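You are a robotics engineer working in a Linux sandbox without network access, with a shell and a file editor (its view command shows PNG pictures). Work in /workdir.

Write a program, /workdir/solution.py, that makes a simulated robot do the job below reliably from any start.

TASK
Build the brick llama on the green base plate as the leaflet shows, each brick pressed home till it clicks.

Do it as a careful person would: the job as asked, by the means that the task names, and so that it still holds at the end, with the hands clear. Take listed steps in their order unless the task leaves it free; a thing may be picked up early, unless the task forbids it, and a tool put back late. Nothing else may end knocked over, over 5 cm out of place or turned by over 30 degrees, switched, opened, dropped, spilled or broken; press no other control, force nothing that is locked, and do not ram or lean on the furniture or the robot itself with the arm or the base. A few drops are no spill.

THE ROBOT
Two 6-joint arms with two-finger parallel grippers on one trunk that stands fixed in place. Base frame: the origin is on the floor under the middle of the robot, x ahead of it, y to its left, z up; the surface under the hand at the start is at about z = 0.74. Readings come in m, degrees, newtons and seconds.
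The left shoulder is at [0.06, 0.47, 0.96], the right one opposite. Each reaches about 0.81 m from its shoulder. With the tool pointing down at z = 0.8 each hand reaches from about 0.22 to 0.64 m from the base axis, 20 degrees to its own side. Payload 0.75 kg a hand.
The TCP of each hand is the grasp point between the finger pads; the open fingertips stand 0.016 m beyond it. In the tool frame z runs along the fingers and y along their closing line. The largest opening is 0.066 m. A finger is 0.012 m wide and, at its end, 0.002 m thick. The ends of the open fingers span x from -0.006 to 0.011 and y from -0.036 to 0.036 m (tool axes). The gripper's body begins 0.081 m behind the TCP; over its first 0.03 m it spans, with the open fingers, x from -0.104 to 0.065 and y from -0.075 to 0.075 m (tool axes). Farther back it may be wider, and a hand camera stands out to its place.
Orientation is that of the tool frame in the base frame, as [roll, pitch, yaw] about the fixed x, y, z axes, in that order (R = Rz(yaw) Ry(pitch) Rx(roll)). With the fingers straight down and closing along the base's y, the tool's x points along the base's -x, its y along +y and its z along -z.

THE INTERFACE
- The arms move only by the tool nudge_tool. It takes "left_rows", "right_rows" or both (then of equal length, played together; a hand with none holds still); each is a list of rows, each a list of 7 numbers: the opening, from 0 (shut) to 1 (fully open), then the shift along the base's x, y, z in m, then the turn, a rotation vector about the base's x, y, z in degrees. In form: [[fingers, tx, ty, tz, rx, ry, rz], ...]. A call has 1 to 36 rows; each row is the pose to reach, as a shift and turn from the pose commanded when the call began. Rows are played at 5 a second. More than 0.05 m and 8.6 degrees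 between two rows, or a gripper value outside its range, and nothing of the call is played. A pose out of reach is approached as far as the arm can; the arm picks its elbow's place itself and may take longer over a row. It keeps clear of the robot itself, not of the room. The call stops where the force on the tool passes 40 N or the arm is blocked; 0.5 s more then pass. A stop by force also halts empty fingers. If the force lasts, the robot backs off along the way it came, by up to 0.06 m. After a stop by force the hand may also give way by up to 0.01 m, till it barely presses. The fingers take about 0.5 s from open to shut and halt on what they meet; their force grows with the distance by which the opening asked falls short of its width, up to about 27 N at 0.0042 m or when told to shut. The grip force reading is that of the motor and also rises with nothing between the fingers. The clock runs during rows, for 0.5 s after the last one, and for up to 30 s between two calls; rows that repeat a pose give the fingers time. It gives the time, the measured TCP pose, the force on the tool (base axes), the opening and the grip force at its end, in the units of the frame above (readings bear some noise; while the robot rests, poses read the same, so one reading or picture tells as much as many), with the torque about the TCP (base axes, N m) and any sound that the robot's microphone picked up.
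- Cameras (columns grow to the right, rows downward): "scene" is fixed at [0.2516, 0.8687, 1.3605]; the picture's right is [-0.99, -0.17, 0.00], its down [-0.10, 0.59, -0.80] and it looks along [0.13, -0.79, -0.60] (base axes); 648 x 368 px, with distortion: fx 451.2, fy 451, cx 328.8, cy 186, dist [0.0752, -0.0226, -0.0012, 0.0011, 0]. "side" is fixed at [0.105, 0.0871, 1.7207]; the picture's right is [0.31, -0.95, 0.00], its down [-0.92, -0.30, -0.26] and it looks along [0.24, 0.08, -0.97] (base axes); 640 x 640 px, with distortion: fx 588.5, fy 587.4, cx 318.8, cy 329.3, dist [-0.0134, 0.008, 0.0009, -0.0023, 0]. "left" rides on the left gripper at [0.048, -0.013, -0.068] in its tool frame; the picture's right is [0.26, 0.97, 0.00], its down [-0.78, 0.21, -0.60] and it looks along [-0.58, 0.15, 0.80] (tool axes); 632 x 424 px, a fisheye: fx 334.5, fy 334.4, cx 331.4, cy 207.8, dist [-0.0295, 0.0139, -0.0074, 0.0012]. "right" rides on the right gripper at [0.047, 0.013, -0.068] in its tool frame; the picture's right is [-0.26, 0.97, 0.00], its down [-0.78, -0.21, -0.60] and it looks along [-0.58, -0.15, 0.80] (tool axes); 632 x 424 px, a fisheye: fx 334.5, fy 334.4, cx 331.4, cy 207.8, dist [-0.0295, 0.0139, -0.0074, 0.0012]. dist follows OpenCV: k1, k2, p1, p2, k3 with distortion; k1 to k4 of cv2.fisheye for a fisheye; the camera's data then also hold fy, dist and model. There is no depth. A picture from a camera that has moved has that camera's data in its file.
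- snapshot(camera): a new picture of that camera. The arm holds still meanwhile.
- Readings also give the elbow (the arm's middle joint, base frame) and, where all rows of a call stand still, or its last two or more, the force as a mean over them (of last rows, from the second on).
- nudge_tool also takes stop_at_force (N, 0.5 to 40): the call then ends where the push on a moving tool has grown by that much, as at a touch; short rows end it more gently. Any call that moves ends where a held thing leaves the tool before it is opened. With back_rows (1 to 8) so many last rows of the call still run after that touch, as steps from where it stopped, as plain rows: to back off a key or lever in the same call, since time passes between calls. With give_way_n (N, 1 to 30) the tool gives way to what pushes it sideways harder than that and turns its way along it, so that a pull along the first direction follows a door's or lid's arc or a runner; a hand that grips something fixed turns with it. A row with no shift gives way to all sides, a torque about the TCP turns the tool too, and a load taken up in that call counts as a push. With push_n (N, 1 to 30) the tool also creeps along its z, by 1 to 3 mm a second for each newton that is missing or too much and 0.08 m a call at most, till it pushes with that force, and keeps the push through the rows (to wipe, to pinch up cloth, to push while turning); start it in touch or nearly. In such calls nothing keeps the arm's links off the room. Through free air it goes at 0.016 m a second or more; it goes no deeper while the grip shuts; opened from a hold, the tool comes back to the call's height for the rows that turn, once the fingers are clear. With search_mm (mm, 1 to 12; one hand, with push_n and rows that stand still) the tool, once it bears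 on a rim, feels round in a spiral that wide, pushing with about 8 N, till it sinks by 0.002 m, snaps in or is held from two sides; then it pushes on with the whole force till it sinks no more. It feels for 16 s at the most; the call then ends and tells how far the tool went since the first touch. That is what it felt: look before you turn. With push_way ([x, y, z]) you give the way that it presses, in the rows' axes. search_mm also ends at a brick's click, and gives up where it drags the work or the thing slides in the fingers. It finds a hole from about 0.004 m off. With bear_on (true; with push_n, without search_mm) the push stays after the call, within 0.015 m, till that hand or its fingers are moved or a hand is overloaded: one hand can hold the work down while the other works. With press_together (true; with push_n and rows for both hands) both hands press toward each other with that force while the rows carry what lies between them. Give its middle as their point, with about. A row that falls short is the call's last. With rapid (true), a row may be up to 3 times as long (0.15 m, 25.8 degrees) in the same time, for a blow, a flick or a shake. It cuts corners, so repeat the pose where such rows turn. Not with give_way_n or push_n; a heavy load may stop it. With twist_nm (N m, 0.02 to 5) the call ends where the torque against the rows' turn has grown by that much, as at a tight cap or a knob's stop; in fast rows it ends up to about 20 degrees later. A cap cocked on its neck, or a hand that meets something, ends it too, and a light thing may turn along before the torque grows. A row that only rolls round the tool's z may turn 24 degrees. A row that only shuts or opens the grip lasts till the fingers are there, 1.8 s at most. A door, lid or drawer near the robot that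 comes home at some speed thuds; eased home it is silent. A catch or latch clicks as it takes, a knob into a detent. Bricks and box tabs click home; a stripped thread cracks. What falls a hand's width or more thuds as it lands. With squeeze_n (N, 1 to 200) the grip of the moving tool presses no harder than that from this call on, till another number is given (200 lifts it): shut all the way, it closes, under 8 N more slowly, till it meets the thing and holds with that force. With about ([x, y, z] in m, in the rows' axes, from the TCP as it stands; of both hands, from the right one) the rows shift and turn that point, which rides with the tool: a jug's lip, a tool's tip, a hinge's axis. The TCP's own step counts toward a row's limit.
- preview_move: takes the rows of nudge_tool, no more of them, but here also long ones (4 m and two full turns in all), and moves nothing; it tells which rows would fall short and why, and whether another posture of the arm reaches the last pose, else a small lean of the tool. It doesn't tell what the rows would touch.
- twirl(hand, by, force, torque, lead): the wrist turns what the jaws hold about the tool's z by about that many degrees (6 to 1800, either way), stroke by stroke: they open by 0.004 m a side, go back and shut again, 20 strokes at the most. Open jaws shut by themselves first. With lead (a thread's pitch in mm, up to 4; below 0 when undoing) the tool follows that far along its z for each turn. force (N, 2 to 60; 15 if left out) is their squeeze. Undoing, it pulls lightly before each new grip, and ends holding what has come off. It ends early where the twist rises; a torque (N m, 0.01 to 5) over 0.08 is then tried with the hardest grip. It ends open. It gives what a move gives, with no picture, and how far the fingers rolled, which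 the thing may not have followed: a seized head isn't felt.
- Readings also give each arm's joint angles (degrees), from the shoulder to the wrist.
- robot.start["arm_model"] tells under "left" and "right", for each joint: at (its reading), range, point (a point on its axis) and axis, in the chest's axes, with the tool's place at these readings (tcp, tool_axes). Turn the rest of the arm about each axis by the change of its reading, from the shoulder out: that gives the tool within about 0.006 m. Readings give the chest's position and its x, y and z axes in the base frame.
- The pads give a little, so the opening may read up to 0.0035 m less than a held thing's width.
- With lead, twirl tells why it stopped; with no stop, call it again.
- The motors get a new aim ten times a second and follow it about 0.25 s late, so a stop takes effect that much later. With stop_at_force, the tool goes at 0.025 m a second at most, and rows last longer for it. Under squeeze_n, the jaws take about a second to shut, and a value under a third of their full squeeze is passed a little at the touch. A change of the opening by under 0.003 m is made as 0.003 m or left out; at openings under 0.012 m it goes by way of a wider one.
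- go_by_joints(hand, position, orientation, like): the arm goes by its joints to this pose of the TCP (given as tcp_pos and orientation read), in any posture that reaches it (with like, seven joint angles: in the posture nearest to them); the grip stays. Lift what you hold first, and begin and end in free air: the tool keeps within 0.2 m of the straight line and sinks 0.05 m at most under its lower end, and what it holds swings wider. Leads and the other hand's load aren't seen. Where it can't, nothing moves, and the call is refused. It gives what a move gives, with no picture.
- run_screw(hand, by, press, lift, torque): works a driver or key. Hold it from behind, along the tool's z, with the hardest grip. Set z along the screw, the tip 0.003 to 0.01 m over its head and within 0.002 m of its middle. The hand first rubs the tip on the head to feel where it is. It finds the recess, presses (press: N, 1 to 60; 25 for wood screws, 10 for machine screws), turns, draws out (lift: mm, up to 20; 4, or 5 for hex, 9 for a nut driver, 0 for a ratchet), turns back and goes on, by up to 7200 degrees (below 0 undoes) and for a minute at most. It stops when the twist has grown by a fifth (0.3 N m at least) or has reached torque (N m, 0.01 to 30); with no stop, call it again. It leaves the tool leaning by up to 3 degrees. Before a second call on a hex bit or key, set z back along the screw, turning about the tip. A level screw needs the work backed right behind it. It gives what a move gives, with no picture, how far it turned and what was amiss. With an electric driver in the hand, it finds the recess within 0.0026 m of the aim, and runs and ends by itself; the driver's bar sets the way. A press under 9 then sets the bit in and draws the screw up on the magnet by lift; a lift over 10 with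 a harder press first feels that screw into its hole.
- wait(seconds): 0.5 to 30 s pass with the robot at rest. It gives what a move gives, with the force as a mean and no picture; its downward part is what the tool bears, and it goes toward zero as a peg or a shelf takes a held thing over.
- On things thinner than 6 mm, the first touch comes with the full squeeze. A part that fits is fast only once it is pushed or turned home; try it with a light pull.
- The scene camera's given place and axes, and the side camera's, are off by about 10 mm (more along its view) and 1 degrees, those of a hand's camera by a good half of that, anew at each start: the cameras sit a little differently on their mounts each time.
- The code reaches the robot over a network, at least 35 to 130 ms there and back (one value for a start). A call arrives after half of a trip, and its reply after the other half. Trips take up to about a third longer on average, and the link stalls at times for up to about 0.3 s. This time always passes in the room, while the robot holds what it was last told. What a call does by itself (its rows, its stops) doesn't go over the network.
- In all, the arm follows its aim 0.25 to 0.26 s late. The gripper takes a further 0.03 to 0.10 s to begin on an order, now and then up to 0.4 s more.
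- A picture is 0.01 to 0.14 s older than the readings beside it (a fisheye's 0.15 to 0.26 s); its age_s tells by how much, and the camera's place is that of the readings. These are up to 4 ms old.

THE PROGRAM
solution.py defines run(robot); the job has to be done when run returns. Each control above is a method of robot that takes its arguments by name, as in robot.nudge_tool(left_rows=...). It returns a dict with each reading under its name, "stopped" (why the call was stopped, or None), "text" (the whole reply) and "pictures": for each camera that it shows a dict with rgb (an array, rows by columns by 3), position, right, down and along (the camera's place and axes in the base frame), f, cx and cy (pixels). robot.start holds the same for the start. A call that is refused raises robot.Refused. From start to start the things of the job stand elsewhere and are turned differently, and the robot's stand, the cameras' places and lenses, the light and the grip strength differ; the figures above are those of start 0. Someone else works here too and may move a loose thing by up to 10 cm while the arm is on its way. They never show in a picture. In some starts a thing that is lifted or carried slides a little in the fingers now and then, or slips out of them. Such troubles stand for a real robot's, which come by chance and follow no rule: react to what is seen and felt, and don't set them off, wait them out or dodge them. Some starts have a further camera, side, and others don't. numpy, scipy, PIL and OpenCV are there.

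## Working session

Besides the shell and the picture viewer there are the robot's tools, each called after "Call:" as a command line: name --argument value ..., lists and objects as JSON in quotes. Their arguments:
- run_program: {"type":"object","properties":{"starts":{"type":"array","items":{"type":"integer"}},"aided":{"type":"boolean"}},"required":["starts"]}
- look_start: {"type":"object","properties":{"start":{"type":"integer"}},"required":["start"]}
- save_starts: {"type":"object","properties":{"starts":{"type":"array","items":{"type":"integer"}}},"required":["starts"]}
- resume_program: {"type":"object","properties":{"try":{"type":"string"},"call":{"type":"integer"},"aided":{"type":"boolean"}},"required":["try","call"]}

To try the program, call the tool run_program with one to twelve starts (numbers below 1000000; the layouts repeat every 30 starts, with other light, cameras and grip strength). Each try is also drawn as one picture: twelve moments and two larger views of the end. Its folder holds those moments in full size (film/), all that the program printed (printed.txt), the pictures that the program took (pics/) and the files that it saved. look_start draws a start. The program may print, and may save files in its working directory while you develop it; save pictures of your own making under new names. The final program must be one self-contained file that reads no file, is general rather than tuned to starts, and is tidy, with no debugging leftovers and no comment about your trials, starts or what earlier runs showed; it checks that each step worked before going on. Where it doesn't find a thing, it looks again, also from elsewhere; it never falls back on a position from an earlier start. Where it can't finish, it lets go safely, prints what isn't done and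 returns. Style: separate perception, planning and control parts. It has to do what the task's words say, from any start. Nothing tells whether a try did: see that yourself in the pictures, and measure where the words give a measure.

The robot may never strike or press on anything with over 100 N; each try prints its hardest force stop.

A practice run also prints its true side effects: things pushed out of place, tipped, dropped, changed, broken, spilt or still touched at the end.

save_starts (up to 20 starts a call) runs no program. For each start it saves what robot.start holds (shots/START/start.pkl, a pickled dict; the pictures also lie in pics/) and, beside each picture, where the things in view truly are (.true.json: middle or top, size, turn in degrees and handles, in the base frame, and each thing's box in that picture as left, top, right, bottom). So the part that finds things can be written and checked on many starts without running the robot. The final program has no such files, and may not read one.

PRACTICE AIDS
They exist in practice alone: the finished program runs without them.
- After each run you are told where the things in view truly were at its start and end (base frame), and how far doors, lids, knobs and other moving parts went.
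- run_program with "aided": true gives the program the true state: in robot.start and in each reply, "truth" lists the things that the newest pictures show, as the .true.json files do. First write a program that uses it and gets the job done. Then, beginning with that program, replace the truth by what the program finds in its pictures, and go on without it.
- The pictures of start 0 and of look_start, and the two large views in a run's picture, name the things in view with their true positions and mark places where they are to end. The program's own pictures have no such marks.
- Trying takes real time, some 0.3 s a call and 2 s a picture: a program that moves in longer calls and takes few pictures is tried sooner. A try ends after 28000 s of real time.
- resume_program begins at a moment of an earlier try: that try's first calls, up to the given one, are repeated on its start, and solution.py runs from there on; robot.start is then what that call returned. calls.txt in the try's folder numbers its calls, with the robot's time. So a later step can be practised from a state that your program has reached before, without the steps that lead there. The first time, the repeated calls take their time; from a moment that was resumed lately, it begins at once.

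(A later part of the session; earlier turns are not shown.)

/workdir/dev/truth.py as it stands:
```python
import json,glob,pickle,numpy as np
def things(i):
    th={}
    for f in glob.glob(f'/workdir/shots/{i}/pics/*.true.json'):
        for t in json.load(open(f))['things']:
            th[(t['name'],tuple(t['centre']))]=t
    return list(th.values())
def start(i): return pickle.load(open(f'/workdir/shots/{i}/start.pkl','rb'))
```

View /workdir/runs/003_start0/film.png

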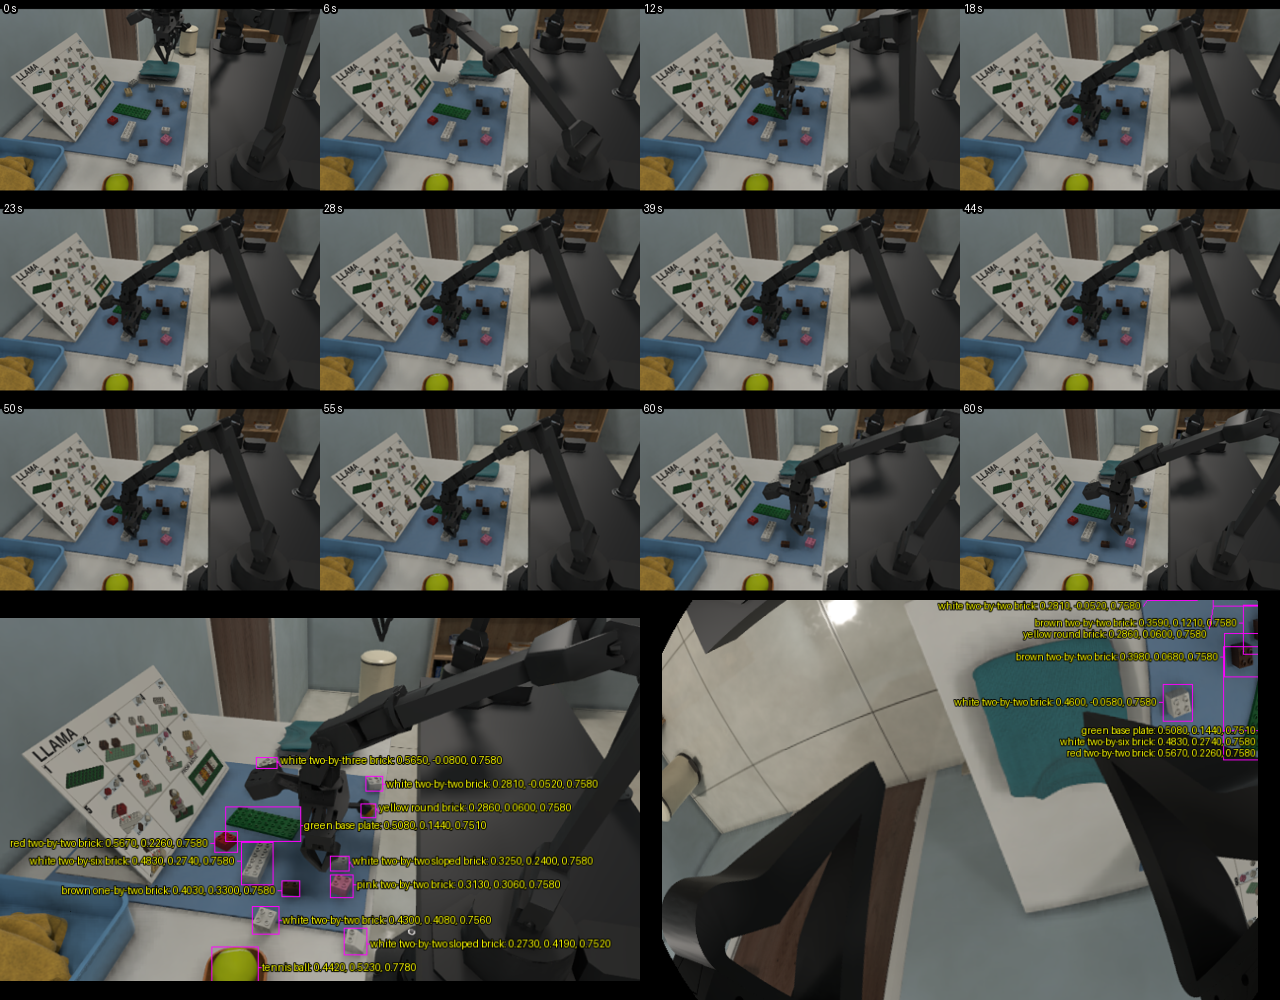

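```bash
cd /workdir; python3 -c "
from PIL import Image
M=Image.new('RGB',(1896,848))
for k,i in enumerate([3,6,10,20,83,87]):
    im=Image.open(f'runs/003_start0/pics/{i:03d}_left.png').convert('RGB')
    M.paste(im.rotate(180) if k<3 else im,((k%3)*632,(k//3)*424))
M.save('/workdir/v/a.png')"
```

```text
(no output)
```

View /workdir/v/a.png

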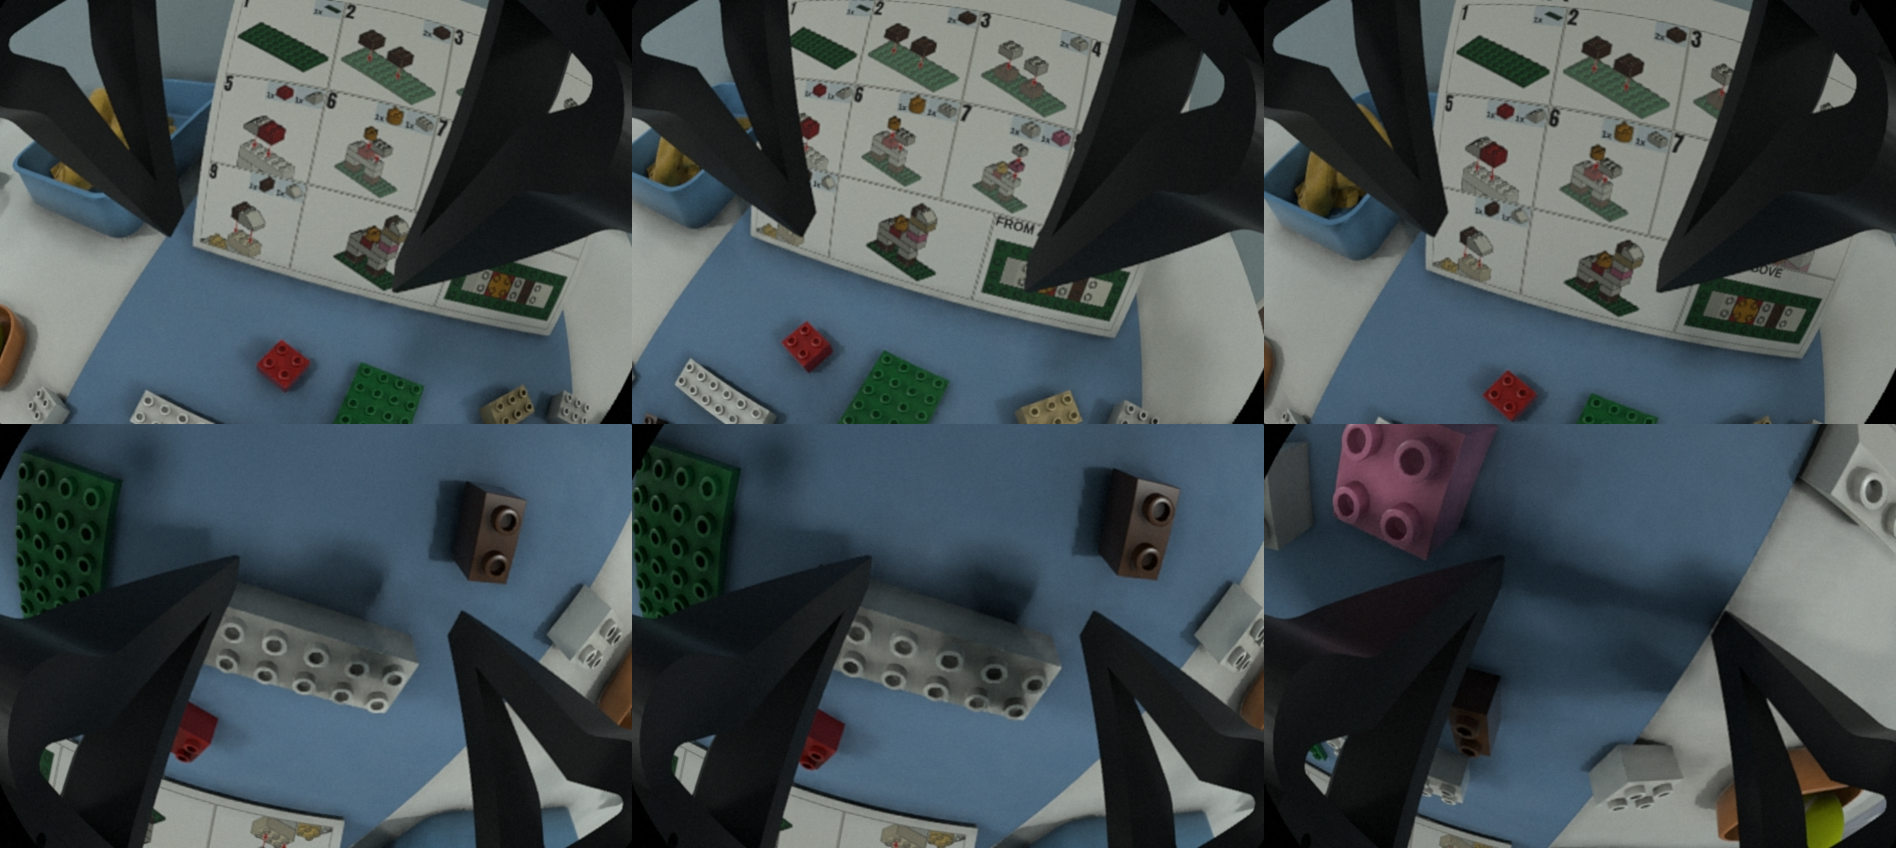

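```bash
cd /workdir; cat > dev/base.py <<'E'
import numpy as np, cv2, json, time
from scipy.spatial.transform import Rotation
UP=np.array([0,0,1.0])
def rot(v): return cv2.Rodrigues(np.asarray(v,float))[0]
def rotvec(R): return Rotation.from_matrix(R).as_rotvec()
def pose(R=None,p=(0,0,0)):
    T=np.eye(4)
    if R is not None: T[:3,:3]=R
    T[:3,3]=p
    return T
def inv(T): return pose(T[:3,:3].T,-T[:3,:3].T@T[:3,3])
def apply(T,P): return np.asarray(P)@T[:3,:3].T+T[:3,3]
def rz(a): return rot([0,0,a])
def tool_axes(heading,lean=0.0):
    """fingers down, leaning toward heading (camera behind)"""
    return rz(heading)@rot([0,-lean,0])@np.diag([-1.,1,-1])
class Kin:
    def __init__(s,start,side):
        m=start['arm_model'][side];keep=[i for i,r in enumerate(m['range']) if r[1]>r[0]];s.keep=keep
        C=pose(np.array(start['chest axes']).T,start['chest position'])
        s.at=np.radians(m['at'])[keep];s.lim=np.radians(m['range'])[keep]
        s.pt=apply(C,m['point'])[keep];ax=(np.array(m['axis'])@C[:3,:3].T)[keep];s.ax=ax/np.linalg.norm(ax,axis=1)[:,None]
        s.T0=C@pose(Rotation.from_matrix(np.array(m['tool_axes']).T).as_matrix(),m['tcp'])
        s.sh=s.pt[1];s.L=np.linalg.norm(s.pt[2]-s.pt[1])+np.linalg.norm(s.pt[4]-s.pt[2]);s.hand=np.linalg.norm(s.T0[:3,3]-s.pt[4])
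    def fk(s,q):
        T=np.eye(4);A=[];P=[]
        for a,p,d in zip(s.ax,s.pt,q-s.at):
            A.append(T[:3,:3]@a);P.append(apply(T,p));R=rot(a*d);T=T@pose(R,p-R@p)
        T=T@s.T0;A=np.array(A);P=np.array(P)
        return T,np.r_[np.cross(A,T[:3,3]-P).T,A.T]
    def ik(s,T,q):
        q=np.array(q,float)
        for _ in range(40):
            F,J=s.fk(q);e=np.r_[T[:3,3]-F[:3,3],rotvec(T[:3,:3]@F[:3,:3].T)]
            if np.abs(e).max()<1e-6: break
            d=np.linalg.solve(J.T@J+1e-6*np.eye(6),J.T@e);q+=d*min(1,0.4/np.abs(d).max())
        return q
    def stretch(s,T): return np.linalg.norm(T[:3,3]-s.hand*T[:3,2]-s.sh)
class Cam:
    def __init__(s,d):
        s.f=np.array([d['f'],d['fy']]);s.c=np.array([d['cx'],d['cy']]);s.k=np.array(d['dist']);s.model=d['model']
        s.T=pose(Rotation.from_matrix(np.array([d['right'],d['down'],d['along']]).T).as_matrix(),d['position']);s.rgb=d.get('rgb')
    def project(s,P):
        P=np.asarray(P,float)
        if s.model=='fisheye':
            r=np.hypot(P[...,0],P[...,1])+1e-12;t=np.arctan2(r,P[...,2]);t2=t*t;k=s.k
            return P[...,:2]*(t*(1+t2*(k[0]+t2*(k[1]+t2*(k[2]+t2*k[3]))))/r)[...,None]*s.f+s.c
        K=np.array([[s.f[0],0,s.c[0]],[0,s.f[1],s.c[1]],[0,0,1]])
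        return cv2.projectPoints(P.reshape(-1,3),np.zeros(3),np.zeros(3),K,s.k)[0].reshape(P.shape[:-1]+(2,))
    def rays(s,uv):
        uv=np.asarray(uv,float)
        if s.model=='fisheye':
            m=(uv-s.c)/s.f;d=np.linalg.norm(m,axis=-1)+1e-12;t=d.copy();k=s.k
            for _ in range(8):
                t2=t*t;t=d/(1+t2*(k[0]+t2*(k[1]+t2*(k[2]+t2*k[3]))))
            return np.concatenate([m*(np.sin(t)/d)[...,None],np.cos(t)[...,None]],-1)
        K=np.array([[s.f[0],0,s.c[0]],[0,s.f[1],s.c[1]],[0,0,1]])
        m=cv2.undistortPoints(uv.reshape(-1,1,2),K,s.k).reshape(uv.shape);m=np.concatenate([m,np.ones(m.shape[:-1]+(1,))],-1)
        return m/np.linalg.norm(m,axis=-1,keepdims=True)
    def on_plane(s,uv,z,T=None):
        T=s.T if T is None else T;d=s.rays(uv)@T[:3,:3].T
        return T[:3,3]+d*((z-T[2,3])/d[...,2])[...,None]
def loadpic(path):
    d=json.load(open(path+'.json'));d['rgb']=cv2.imread(path+'.png')[...,::-1].copy();return d
LOG=[]
class Arm:
    def __init__(s,robot,side):
        s.r=robot;s.side=side;s.kin=Kin(robot.start,side);s.read(robot.start);s.cmd=s.T.copy();s.g=1.0;s.verbose=True
    def read(s,rep):
        s.rep=rep;s.T=pose(Rotation.from_euler('xyz',rep[s.side+'_orientation'],degrees=True).as_matrix(),rep[s.side+'_tcp_pos'])
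        s.q=s.kin.ik(s.T,np.radians(rep[s.side+'_joint angles'])[s.kin.keep]);s.F=np.r_[rep[s.side+'_ft_force'],rep[s.side+'_wrist_torque']];s.gap=rep[s.side+'_finger_gap']
    def play(s,poses,**kw):
        rows=[[s.g,*(T[:3,3]-s.cmd[:3,3]),*np.degrees(rotvec(T[:3,:3]@s.cmd[:3,:3].T))] for T in poses]
        rep=s.r.nudge_tool(**{s.side+'_rows':rows},**kw);s.read(rep);s.cmd=poses[-1].copy()
        if rep['stopped']: s.cmd=s.T.copy()
        LOG.append(dict(kind='move',side=s.side,cmd=s.cmd.copy(),T=s.T.copy(),q=s.q.copy(),F=s.F.copy(),gap=s.gap,text=rep['text'],kw=kw))
        extra=[l for l in rep['text'].split('\n') if not l.startswith(('clock','left_','right_','chest','left joints','right joints'))]
        if s.verbose: print(s.side[0],np.round(s.T[:3,3],4),'err',np.round((s.T-s.cmd)[:3,3]*1e3,1),np.degrees(rotvec(s.T[:3,:3]@s.cmd[:3,:3].T)).round(1),'F',s.F,s.gap,rep['clock'],extra or '')
        return rep
    def go(s,T,g=None,step=0.03,ang=7,hold=0,**kw):
        if g is not None: s.g=g
        assert s.kin.stretch(T)<s.kin.L-0.002,('reach',s.kin.stretch(T))
        d=T[:3,3]-s.cmd[:3,3];rv=rotvec(T[:3,:3]@s.cmd[:3,:3].T)
        n=max(1,int(np.ceil(max(np.linalg.norm(d)/step,np.degrees(np.linalg.norm(rv))/ang))))
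        P=[pose(rot(rv*k/n)@s.cmd[:3,:3],s.cmd[:3,3]+d*k/n) for k in range(1,n+1)]
        return s.play(P+[P[-1]]*hold,**kw)
    def snap(s,tag='',camera=None):
        rep=s.r.snapshot(camera=camera or s.side);d=rep['pictures'][camera or s.side]
        LOG.append(dict(kind='pic',side=s.side,camera=camera or s.side,tag=tag,cmd=s.cmd.copy(),T=s.T.copy(),q=s.q.copy(),F=s.F.copy(),gap=s.gap,pic=d,truth=rep.get('truth')))
        return d
E
python3 -c "
import sys; sys.path.insert(0,'dev')
from base import *; from truth import *
s=start(0);c=Cam(s['pictures']['side']);c2=Cam(s['pictures']['scene'])
def tri(a,b):
    d1=c.T[:3,:3]@c.rays(np.array(a,float));d2=c2.T[:3,:3]@c2.rays(np.array(b,float));t=np.linalg.lstsq(np.c_[d1,-d2],c2.T[:3,3]-c.T[:3,3],rcond=None)[0];return c.T[:3,3]+t[0]*d1,c2.T[:3,3]+t[1]*d2
print(c.on_plane(np.array([[484,213],[265,152.],[165,343],[448,432]]),0.746)); print(tri([556,43],[159,48])); print(c2.on_plane(np.array([[172,259.],[240,162]]),0.746))
k=Kin(s,'left');print(k.L,k.hand,k.fk(k.at)[0])
for i in range(30):
    B=[t for t in things(i) if 'brick' in t['name']];C=np.array([t['centre'] for t in B])
    d=np.minimum(np.linalg.norm(C[:,:2]-[.06,.47],axis=1),np.linalg.norm(C[:,:2]-[.06,-.47],axis=1));o=np.argsort(-d)[:3]
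    print(i,[(B[j]['name'][:-6],float(d[j].round(3))) for j in o],(d>0.59).sum())
"
```

```text
[[ 0.65165649 -0.05099145  0.746     ]
 [ 0.64617964  0.36792754  0.746     ]
 [ 0.24720279  0.40833251  0.746     ]
 [ 0.25032717 -0.08873346  0.746     ]]
(array([ 0.79849273, -0.04917556,  1.01053871]), array([ 0.78788812, -0.05147883,  1.00062498]))
[[ 0.63892616  0.32638172  0.746     ]
 [ 0.62015227 -0.00818783  0.746     ]]
0.6057959904002068 0.19970721068604408 [[-9.99983821e-01  1.01648558e-03 -5.59686208e-03  3.52100000e-01]
 [ 9.83447249e-04  9.99982096e-01  5.90260172e-03  2.25800000e-01]
 [ 5.60276178e-03  5.89700200e-03 -9.99966917e-01  1.06830000e+00]
 [ 0.00000000e+00  0.00000000e+00  0.00000000e+00  1.00000000e+00]]
0 [('beige two-by-three', 0.686), ('white two-by-three', 0.638), ('white two-by-two', 0.574)] 2
1 [('brown two-by-two', 0.664), ('yellow round', 0.609), ('pink two-by-two', 0.588)] 2
2 [('white two-by-two', 0.635), ('white two-by-two sloped', 0.553), ('white two-by-two sloped', 0.548)] 1
3 [('white two-by-two', 0.668), ('white two-by-two sloped', 0.64), ('brown two-by-two', 0.63)] 3
4 [('white two-by-two', 0.661), ('white two-by-three', 0.587), ('brown two-by-two', 0.586)] 1
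5 [('white two-by-two sloped', 0.684), ('white two-by-two', 0.632), ('brown two-by-two', 0.595)] 3
6 [('brown two-by-two', 0.655), ('white two-by-six', 0.596), ('white two-by-three', 0.566)] 2
7 [('brown two-by-two', 0.655), ('white two-by-two', 0.65), ('brown two-by-two', 0.607)] 3
8 [('white two-by-two', 0.686), ('brown two-by-two', 0.627), ('white two-by-two sloped', 0.626)] 4
9 [('brown two-by-two', 0.711), ('yellow round', 0.667), ('beige two-by-three', 0.646)] 3
10 [('white two-by-two', 0.716), ('white two-by-two', 0.649), ('beige two-by-three', 0.636)] 6
11 [('yellow round', 0.696), ('beige two-by-three', 0.617), ('white two-by-two sloped', 0.587)] 2
12 [('beige two-by-three', 0.643), ('white two-by-three', 0.604), ('red two-by-two', 0.596)] 3
13 [('white two-by-two', 0.636), ('beige two-by-three', 0.624), ('yellow round', 0.595)] 3
14 [('white two-by-two', 0.665), ('white two-by-two sloped', 0.664), ('yellow round', 0.633)] 3
15 [('white two-by-two sloped', 0.666), ('white two-by-three', 0.635), ('white two-by-two', 0.625)] 3
16 [('beige two-by-three', 0.603), ('white two-by-six', 0.599), ('pink two-by-two', 0.592)] 3
17 [('white two-by-three', 0.659), ('white two-by-six', 0.626), ('white two-by-two', 0.609)] 4
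18 [('white two-by-six', 0.69), ('beige two-by-three', 0.642), ('white two-by-three', 0.631)] 4
19 [('white two-by-three', 0.691), ('brown two-by-two', 0.591), ('white two-by-two sloped', 0.577)] 2
20 [('white two-by-three', 0.645), ('white two-by-two', 0.615), ('brown two-by-two', 0.577)] 2
21 [('pink two-by-two', 0.675), ('white two-by-two sloped', 0.653), ('yellow round', 0.625)] 4
22 [('white two-by-three', 0.684), ('yellow round', 0.594), ('brown two-by-two', 0.573)] 2
23 [('brown two-by-two', 0.602), ('white two-by-six', 0.593), ('red two-by-two', 0.586)] 2
24 [('white two-by-three', 0.736), ('pink two-by-two', 0.673), ('red two-by-two', 0.658)] 5
25 [('brown two-by-two', 0.675), ('white two-by-three', 0.618), ('red two-by-two', 0.607)] 3
26 [('pink two-by-two', 0.663), ('white two-by-three', 0.619), ('white two-by-two', 0.608)] 3
27 [('brown two-by-two', 0.713), ('white two-by-three', 0.71), ('brown two-by-two', 0.653)] 6
28 [('yellow round', 0.677), ('white two-by-three', 0.619), ('pink two-by-two', 0.589)] 2
29 [('white two-by-two', 0.69), ('white two-by-two sloped', 0.637), ('brown two-by-two', 0.605)] 3
```

```bash
cd /workdir; cat > solution.py <<'E'
import sys; sys.path.insert(0,'/workdir/dev')
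from base import *
import pickle
def run(robot):
    L=Arm(robot,'left');R=Arm(robot,'right');d=np.radians
    try:
        R.go(pose(tool_axes(0),[0.3,-0.3,1.0]))
        for (x,z) in [(0.615,0.85),(0.66,0.915),(0.695,0.98)]:
            for y,h in [(0.31,0),(0.21,-10),(0.11,-25),(0.04,-42)][::1 if z!=0.915 else -1]:
                T=pose(tool_axes(d(h),d(50)),[x-(0.015 if h<-30 else 0),y,z])
                L.go(T);L.snap('leaflet')
        L.go(pose(tool_axes(0,d(20)),[0.45,0.25,0.98]))
        # the gripper seen by the other hand
        R.go(pose(tool_axes(d(90),d(25)),[0.36,-0.08,0.98]))
        for h,g in [(0,1),(0,0.45),(0,0),(-45,0.45),(-90,1),(-90,0.45),(-90,0),(60,0.45)]:
            L.go(pose(tool_axes(d(h)),[0.36,0.14,0.88]),g=g,hold=3);L.snap('grip','right')
            if h==0: L.snap('own')
        R.go(pose(tool_axes(0),[0.3,-0.3,1.0]))
        L.g=1
        rng=np.random.default_rng(0);c=np.array([0.509,0.143,0])
        for A,h0,n in [(L,-36,22),(R,55,6)]:
            k=0
            while k<n:
                h=d(h0+rng.uniform(-110,110));l=d(rng.uniform(-10,35));Rr=tool_axes(h,l)
                p=c+[0,0,rng.uniform(0.83,0.93)];p[:2]-=(p[2]-0.75)*np.tan(l)*np.array([np.cos(h),np.sin(h)])+rng.normal(0,0.015,2)
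                T=pose(Rr,p)
                if A is R: T[:3,3]-=[0.06,0.08,0]
                if A.kin.stretch(T)>0.598 or p[0]>0.55: continue
                if k and abs(h-hp)>d(150): continue
                A.go(T);A.snap('cal');k+=1;hp=h
            A.go(pose(tool_axes(d(h0)),[0.35,0.3 if A is L else -0.3,1.0]))
    finally:
        pickle.dump(LOG,open('log.pkl','wb'))
E
```

```text
(no output)
```

Call:
run_program --starts '[0]' --aided true

```text
start 0: the program crashed; ended at 19 s after 23 calls; force stops 0; side effects: none; picture: runs/004_start0/film.png
truly, at the start (base frame, m): green base plate middle [0.509, 0.143, 0.751], turned 171.0 degrees; brown two-by-two brick middle [0.399, 0.068, 0.758], turned -172.0 degrees; brown two-by-two brick middle [0.36, 0.121, 0.758], turned 7.0 degrees; white two-by-two brick middle [0.282, -0.053, 0.758], turned 20.0 degrees; white two-by-two brick middle [0.461, -0.059, 0.758], turned -169.0 degrees; white two-by-six brick middle [0.484, 0.274, 0.758], turned 88.0 degrees; white two-by-two sloped brick middle [0.341, 0.238, 0.758], turned -89.0 degrees; red two-by-two brick middle [0.568, 0.225, 0.758], turned -22.0 degrees; white two-by-three brick middle [0.566, -0.081, 0.758], turned 69.0 degrees; yellow round brick middle [0.287, 0.06, 0.758], turned -114.0 degrees; pink two-by-two brick middle [0.331, 0.294, 0.758], turned 152.0 degrees; white two-by-two brick middle [0.431, 0.406, 0.756], turned 171.0 degrees; beige two-by-three brick middle [0.567, 0.008, 0.758], turned 119.0 degrees; white two-by-two sloped brick middle [0.273, 0.419, 0.752], turned 176.0 degrees; brown one-by-two brick middle [0.413, 0.325, 0.758], turned -163.0 degrees; folded teal t-shirt middle [0.455, -0.24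, 0.771], turned -89.0 degrees
truly, at the end (base frame, m): green base plate middle [0.509, 0.143, 0.751], turned 171.0 degrees; brown two-by-two brick middle [0.399, 0.068, 0.758], turned -172.0 degrees; brown two-by-two brick middle [0.36, 0.121, 0.758], turned 7.0 degrees; white two-by-two brick middle [0.282, -0.053, 0.758], turned 20.0 degrees; white two-by-two brick middle [0.461, -0.059, 0.758], turned -169.0 degrees; white two-by-six brick middle [0.484, 0.274, 0.758], turned 88.0 degrees; white two-by-two sloped brick middle [0.341, 0.238, 0.758], turned -89.0 degrees; red two-by-two brick middle [0.568, 0.225, 0.758], turned -22.0 degrees; white two-by-three brick middle [0.566, -0.081, 0.758], turned 69.0 degrees; yellow round brick middle [0.287, 0.06, 0.758], turned -114.0 degrees; pink two-by-two brick middle [0.331, 0.294, 0.758], turned 152.0 degrees; white two-by-two brick middle [0.431, 0.406, 0.756], turned 171.0 degrees; beige two-by-three brick middle [0.567, 0.008, 0.758], turned 119.0 degrees; white two-by-two sloped brick middle [0.273, 0.419, 0.752], turned 176.0 degrees; brown one-by-two brick middle [0.413, 0.325, 0.758], turned -163.0 degrees; llama leaflet middle [0.759, 0.15, 0.879], turned -90.0 degrees
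r [ 0.3007 -0.2979  1.0053] err [0.7 2.1 5.3] [ 0.1  0.7 -0.1] F [ 3.2   3.9   1.6  -0.11  0.11  0.02] 0.0659 2.4 
l [0.6075 0.3128 0.8504] err [-7.5  2.8  0.4] [-0.5  0.3  0.2] F [-4.5   2.1   3.    0.   -0.07  0.04] 0.0659 5.3 
l [0.6104 0.2147 0.8492] err [-4.6  4.7 -0.8] [ 0.1  0.3 -0.3] F [-5.    2.3   2.    0.1   0.03  0.02] 0.0659 6.8 
l [0.6104 0.1139 0.8484] err [-4.6  3.9 -1.6] [ 0.2  0.2 -0.2] F [-5.2   4.    1.9   0.04 -0.01  0.02] 0.0659 8.2 
l [0.5981 0.0448 0.8453] err [-1.9  4.8 -4.7] [ 0.3  0.6 -0.1] F [-7.1   4.6   1.6  -0.07 -0.11  0.01] 0.0659 9.4 
l [0.6408 0.0411 0.9099] err [-4.2  1.1 -5.1] [-0.   0.4 -0.8] F [-9.8   6.5   0.   -0.07 -0.06  0.01] 0.0659 10.6 
l [0.6558 0.1095 0.8823] err [ -4.2  -0.5 -32.7] [ 0.6  2.5 -0.7] F [ 9.1  -6.1  -0.9   0.01  0.11  0.01] 0.0659 11.8 
l [0.6563 0.2093 0.8876] err [ -3.7  -0.7 -27.4] [ 0.7  2.1 -0.6] F [ 8.2  -5.   -2.6   0.04  0.09  0.08] 0.0659 13.3 
l [0.6545 0.3086 0.8913] err [ -5.5  -1.4 -23.7] [ 0.3  2.  -0.6] F [ 8.   -3.1  -2.2   0.07  0.07  0.08] 0.0659 14.8 
l [0.6913 0.3079 0.9713] err [-3.7 -2.1 -8.7] [-0.3  0.6 -0.8] F [-7.    1.   -2.2  -0.01 -0.12 -0.05] 0.0659 16.1 
l [0.6949 0.2128 0.9767] err [-0.1  2.8 -3.3] [-0.1  0.5 -0.2] F [-9.1   5.3  -1.8  -0.03 -0.15 -0.04] 0.0659 17.6 
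l [0.6943 0.1135 0.9757] err [-0.7  3.5 -4.3] [-0.1  0.6 -0.2] F [-1.09e+01  6.60e+00 -1.40e+00  0.00e+00 -1.00e-01  1.00e-02] 0.0659 19.0 
Traceback (most recent call last):
  File "solution.py", line 11, in run
    L.go(T);L.snap('leaflet')
    ~~~~^^^
  File "/workdir/dev/base.py", line 82, in go
    assert s.kin.stretch(T)<s.kin.L-0.002,('reach',s.kin.stretch(T))
           ^^^^^^^^^^^^^^^^^^^^^^^^^^^^^^
AssertionError: ('reach', np.float64(0.6211538298225804))
```

```bash
cd /workdir; cat > dev/joints.py <<'E'
import sys,pickle; sys.path.insert(0,'/workdir/dev')
from base import *; from truth import *
np.set_printoptions(suppress=True,linewidth=200)
log=pickle.load(open(sys.argv[1],'rb'));s=start(int(sys.argv[2])%30);K={x:Kin(s,x) for x in('left','right')};last={}
for e in log:
    if e['kind']!='move': continue
    k=K[e['side']];qc=k.ik(e['cmd'],e['q']);J=k.fk(e['q'])[1];dq=e['q']-last.get(e['side'],k.at);last[e['side']]=e['q']
    print(e['side'][0],np.degrees(e['q']).round(0),'moved',np.degrees(dq).round(0),'qc-q',np.degrees(qc-e['q']).round(2),'tau',(J.T@e['F']).round(2))
E
python3 dev/joints.py runs/004_start0/log.pkl 0; python3 -c "
import pickle,numpy as np,cv2
log=[e for e in pickle.load(open('runs/004_start0/log.pkl','rb')) if e['kind']=='pic']
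I=[e['pic']['rgb'][::-1,::-1] for e in log]
M=np.vstack([np.hstack([I[8],I[9],I[10]]),np.hstack([I[7],I[6],I[5]]),np.hstack([I[0],I[1],I[3]])])
cv2.imwrite('v/a.png',np.clip(M[...,::-1]*1.4,0,255).astype(np.uint8))"
```

```text
r [ 35. -11. 112.   1.  79.  35.] moved [-21. -47.  67.   0. -21. -21.] qc-q [ 0.07 -0.45  1.49 -0.5  -1.55  0.07] tau [ 0.41 -0.1  -1.58  0.24 -0.81 -0.02]
l [ 22.  31. 102. -93.  16. 108.] moved [-18.  27.  19. -93. -77.  68.] qc-q [ 0.09  1.2  -2.03  2.09  0.3  -2.7 ] tau [-0.48 -1.22  0.51  0.08  0.41  0.03]
l [ 30.  37.  92. -77.  15.  89.] moved [  8.   5. -10.  16.  -1. -19.] qc-q [ 0.33  0.89 -1.75  1.86  0.66 -1.54] tau [-0.01 -0.53  1.05  0.06  0.35 -0.06]
l [ 35.  44.  78. -41.  12.  47.] moved [  6.   7. -14.  36.  -3. -43.] qc-q [ 0.12  0.87 -1.89  1.32  0.74 -1.15] tau [-0.37 -0.5   1.13  0.02  0.61 -0.02]
l [ 37.  49.  67.  15.  15. -18.] moved [  2.   6. -11.  56.   3. -65.] qc-q [ 0.36  0.3  -1.27 -2.08  0.21  2.24] tau [ 0.53 -0.26  1.43 -0.01  0.76 -0.01]
l [ 35.  53.  47.  12.  31. -16.] moved [ -3.   4. -20.  -3.  16.   2.] qc-q [ 0.12  0.76 -2.3  -2.01  0.99  2.21] tau [0.42 0.5  2.05 0.   1.46 0.01]
l [ 33.  49.  59. -11.  25.  15.] moved [ -2.  -4.  12. -24.  -6.  31.] qc-q [ 0.11 -2.42 -0.6  -2.36  0.81  2.05] tau [ 0.34 -0.12 -2.03  0.03 -1.27  0.04]
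l [ 27.  40.  76. -36.  22.  45.] moved [ -5.  -9.  16. -25.  -3.  30.] qc-q [-0.   -2.16 -0.53 -0.71  0.81  0.73] tau [ 0.76  1.09 -1.37 -0.   -0.94  0.04]
l [ 20.  34.  87. -48.  19.  59.] moved [ -8.  -6.  11. -12.  -2.  14.] qc-q [-0.1  -1.62 -1.1   0.26  0.95 -0.34] tau [ 0.47  0.85 -1.48 -0.11 -0.78  0.  ]
l [ 18.  34.  71. -27.  30.  35.] moved [ -1.  -0. -16.  21.  11. -24.] qc-q [-0.02  0.14 -1.64 -0.75  1.3   0.61] tau [ 0.55  1.23  2.27  0.25  1.   -0.03]
l [ 25.  41.  58. -20.  35.  27.] moved [  7.   7. -14.   7.   5.  -9.] qc-q [ 0.4   0.06 -0.48 -1.13  0.23  1.1 ] tau [-0.98  0.91  2.46 -0.01  1.56 -0.02]
l [30. 54. 33. -5. 44.  7.] moved [  5.  13. -24.  15.   9. -19.] qc-q [ 0.39  0.81 -2.13 -0.88  0.91  0.66] tau [-0.31  0.73  2.   -0.07  1.79 -0.03]
```

View /workdir/v/a.png

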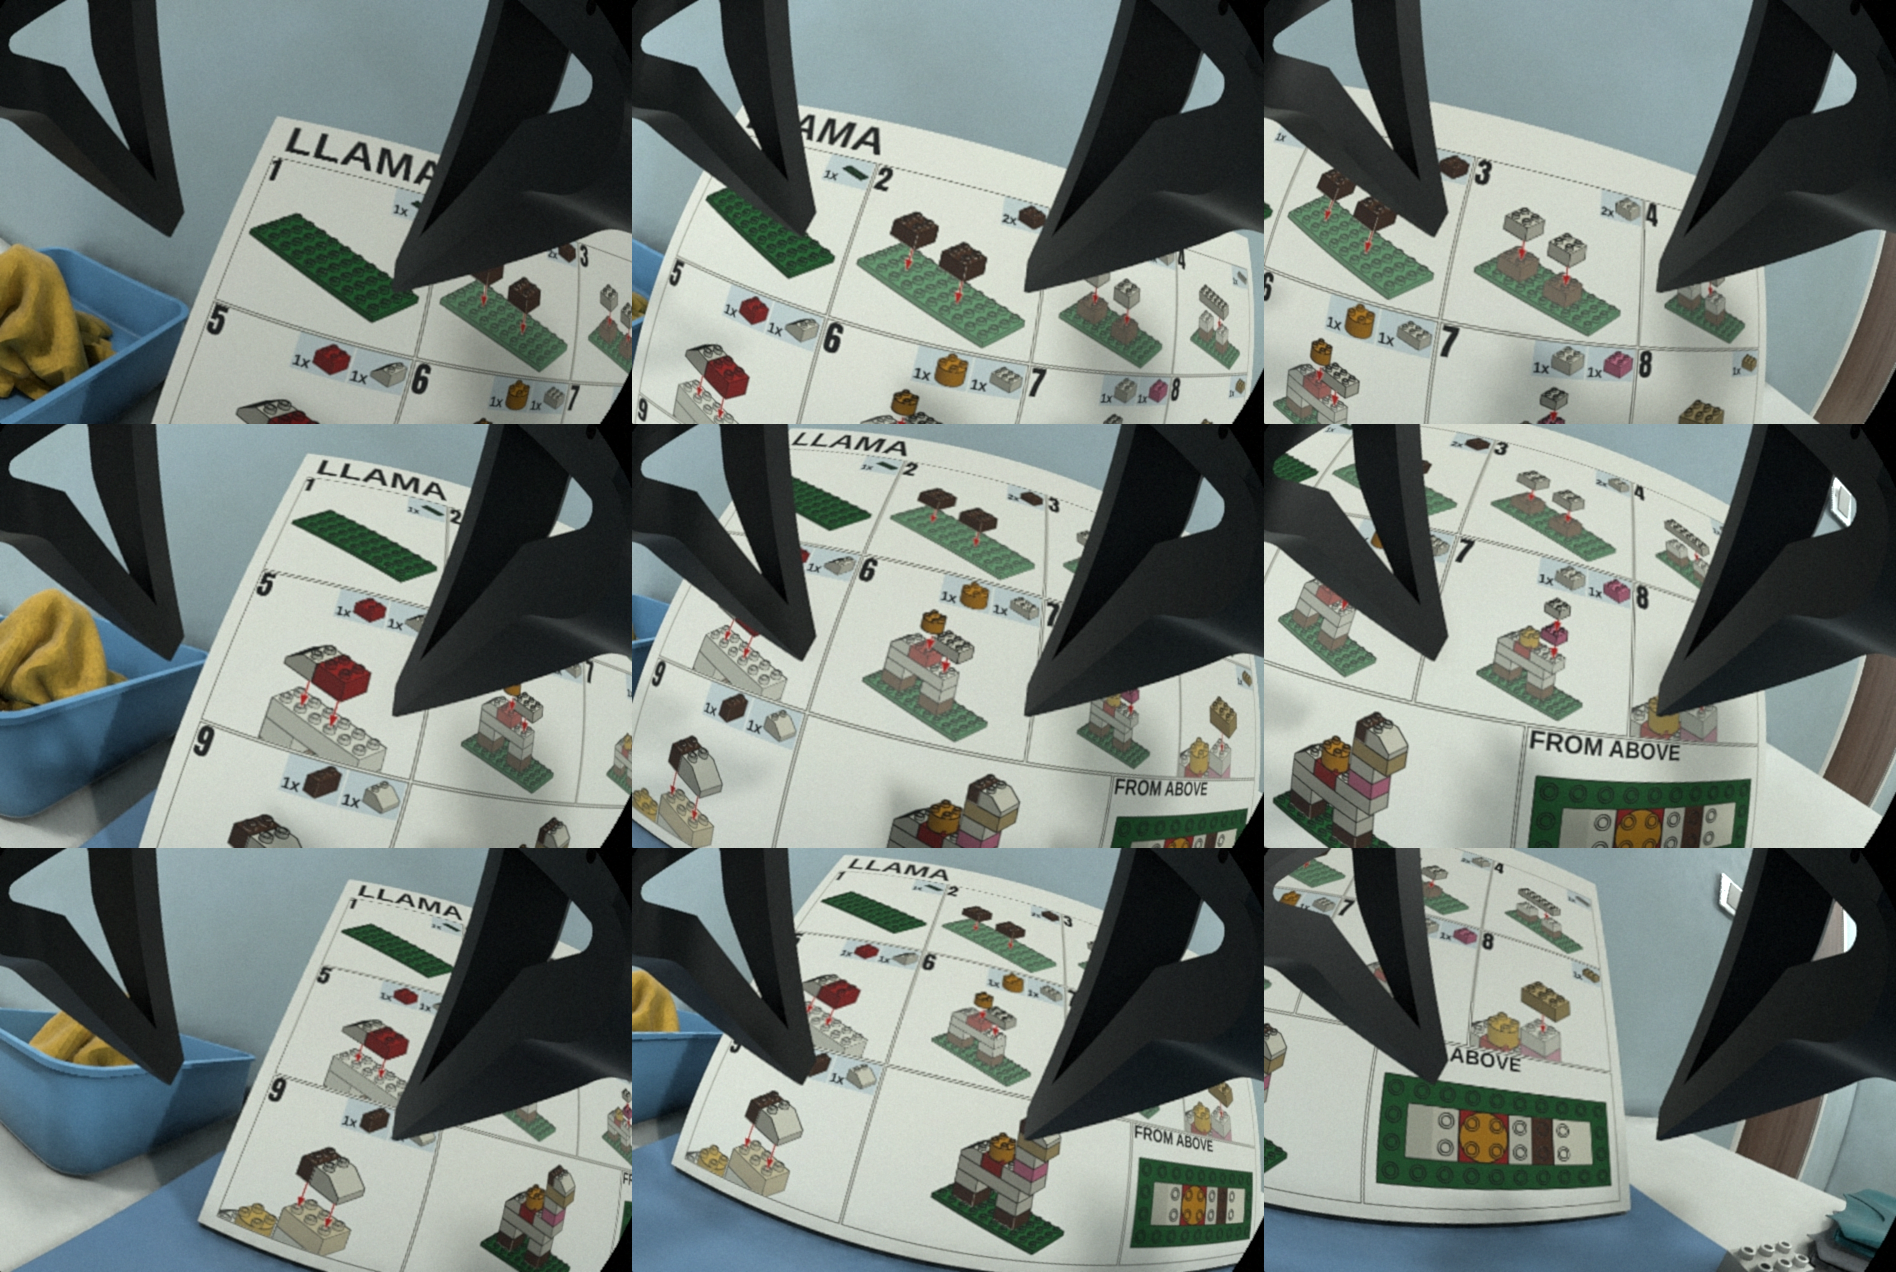

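```bash
cd /workdir; python3 -c "
import pickle,numpy as np,cv2
log=[e for e in pickle.load(open('runs/004_start0/log.pkl','rb')) if e['kind']=='pic']
I=[e['pic']['rgb'][::-1,::-1] for e in log]
def c(i,x,y,w=180): return cv2.resize(I[i][y:y+w,x:x+w],(540,540),interpolation=cv2.INTER_CUBIC)
M=np.vstack([np.hstack([c(10,195,180),c(6,205,160),c(5,180,140)]),np.hstack([c(1,270,235),c(2,70,230),c(3,105,160,260)])])
cv2.imwrite('v/a.png',np.clip(M[...,::-1]*1.5,0,255).astype(np.uint8))"
```

```text
(no output)
```

View /workdir/v/a.png

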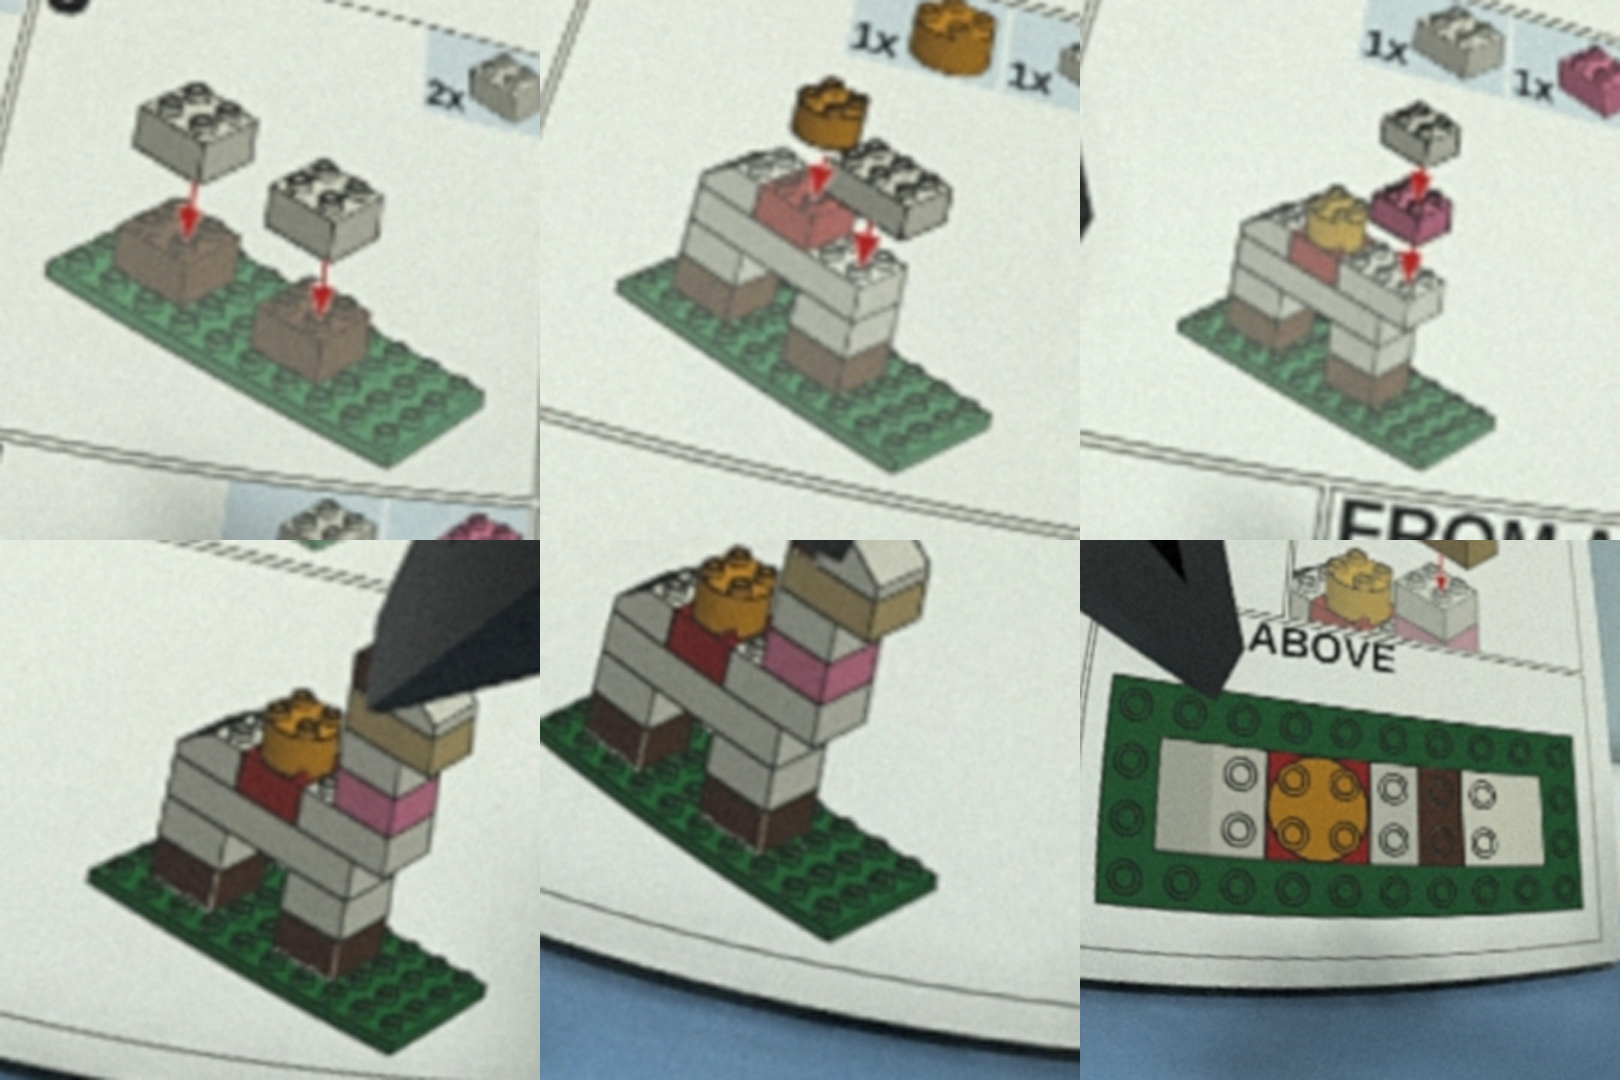

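```bash
cd /workdir
cat > solution.py <<'E'
import sys; sys.path.insert(0,'/workdir/dev')
from base import *
import pickle
np.set_printoptions(suppress=True,linewidth=200)
def run(robot):
    L=Arm(robot,'left');R=Arm(robot,'right');d=np.radians
    try:
        L.go(pose(tool_axes(0),[0.36,0.25,0.98]))
        R.go(pose(tool_axes(d(90),d(25)),[0.36,-0.08,0.98]))
        for h,g in [(0,1),(0,0.45),(0,0),(-45,0.45),(-90,1),(-90,0.45),(-90,0),(60,0.45)]:
            L.go(pose(tool_axes(d(h)),[0.36,0.14,0.88]),g=g,hold=3);L.snap('grip','right')
            if h==0: L.snap('own')
        R.go(pose(tool_axes(0),[0.3,-0.3,1.0]))
        L.g=1
        rng=np.random.default_rng(0);c=np.array([0.509,0.143,0])
        for A,h0,n in [(L,-36,26),(R,55,6)]:
            k=0
            for _ in range(5000):
                h=d(h0+rng.uniform(-110,110));l=d(rng.uniform(-10,35));Rr=tool_axes(h,l)
                p=c+[0,0,rng.uniform(0.83,0.93)];p[:2]-=(p[2]-0.75)*np.tan(l)*np.array([np.cos(h),np.sin(h)])+rng.normal(0,0.015,2)
                T=pose(Rr,p)
                if A is R: T[:3,3]-=[0.06,0.12,0]
                if A.kin.stretch(T)>0.598 or p[0]>0.55: continue
                if k and abs(h-hp)>d(150): continue
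                A.go(T,hold=2);A.snap('cal');k+=1;hp=h
                if k==n: break
            if A is L:
                T=pose(tool_axes(d(-20),d(15)),[0.47,0.143,0.83]);L.go(T);L.go(T);L.go(T,hold=8)
                for j in (0,1,2,4):
                    q0=L.kin.ik(T,L.q)
                    for s in [0.3,0.6,0.9,1.2,1.5,0.9,0.3,-0.3,-0.6,-0.9,-1.2,-1.5,-0.6,0]:
                        q=q0.copy();q[j]+=d(s)*(0.5 if j<2 else 1);L.play([L.kin.fk(q)[0]]*2)
                        if s in(1.5,0.3,-1.5): L.snap('step')
            A.go(pose(tool_axes(d(h0)),[0.35,0.3 if A is L else -0.3,1.0]))
    finally:
        pickle.dump(LOG,open('log.pkl','wb'))
E
```

```text
(no output)
```

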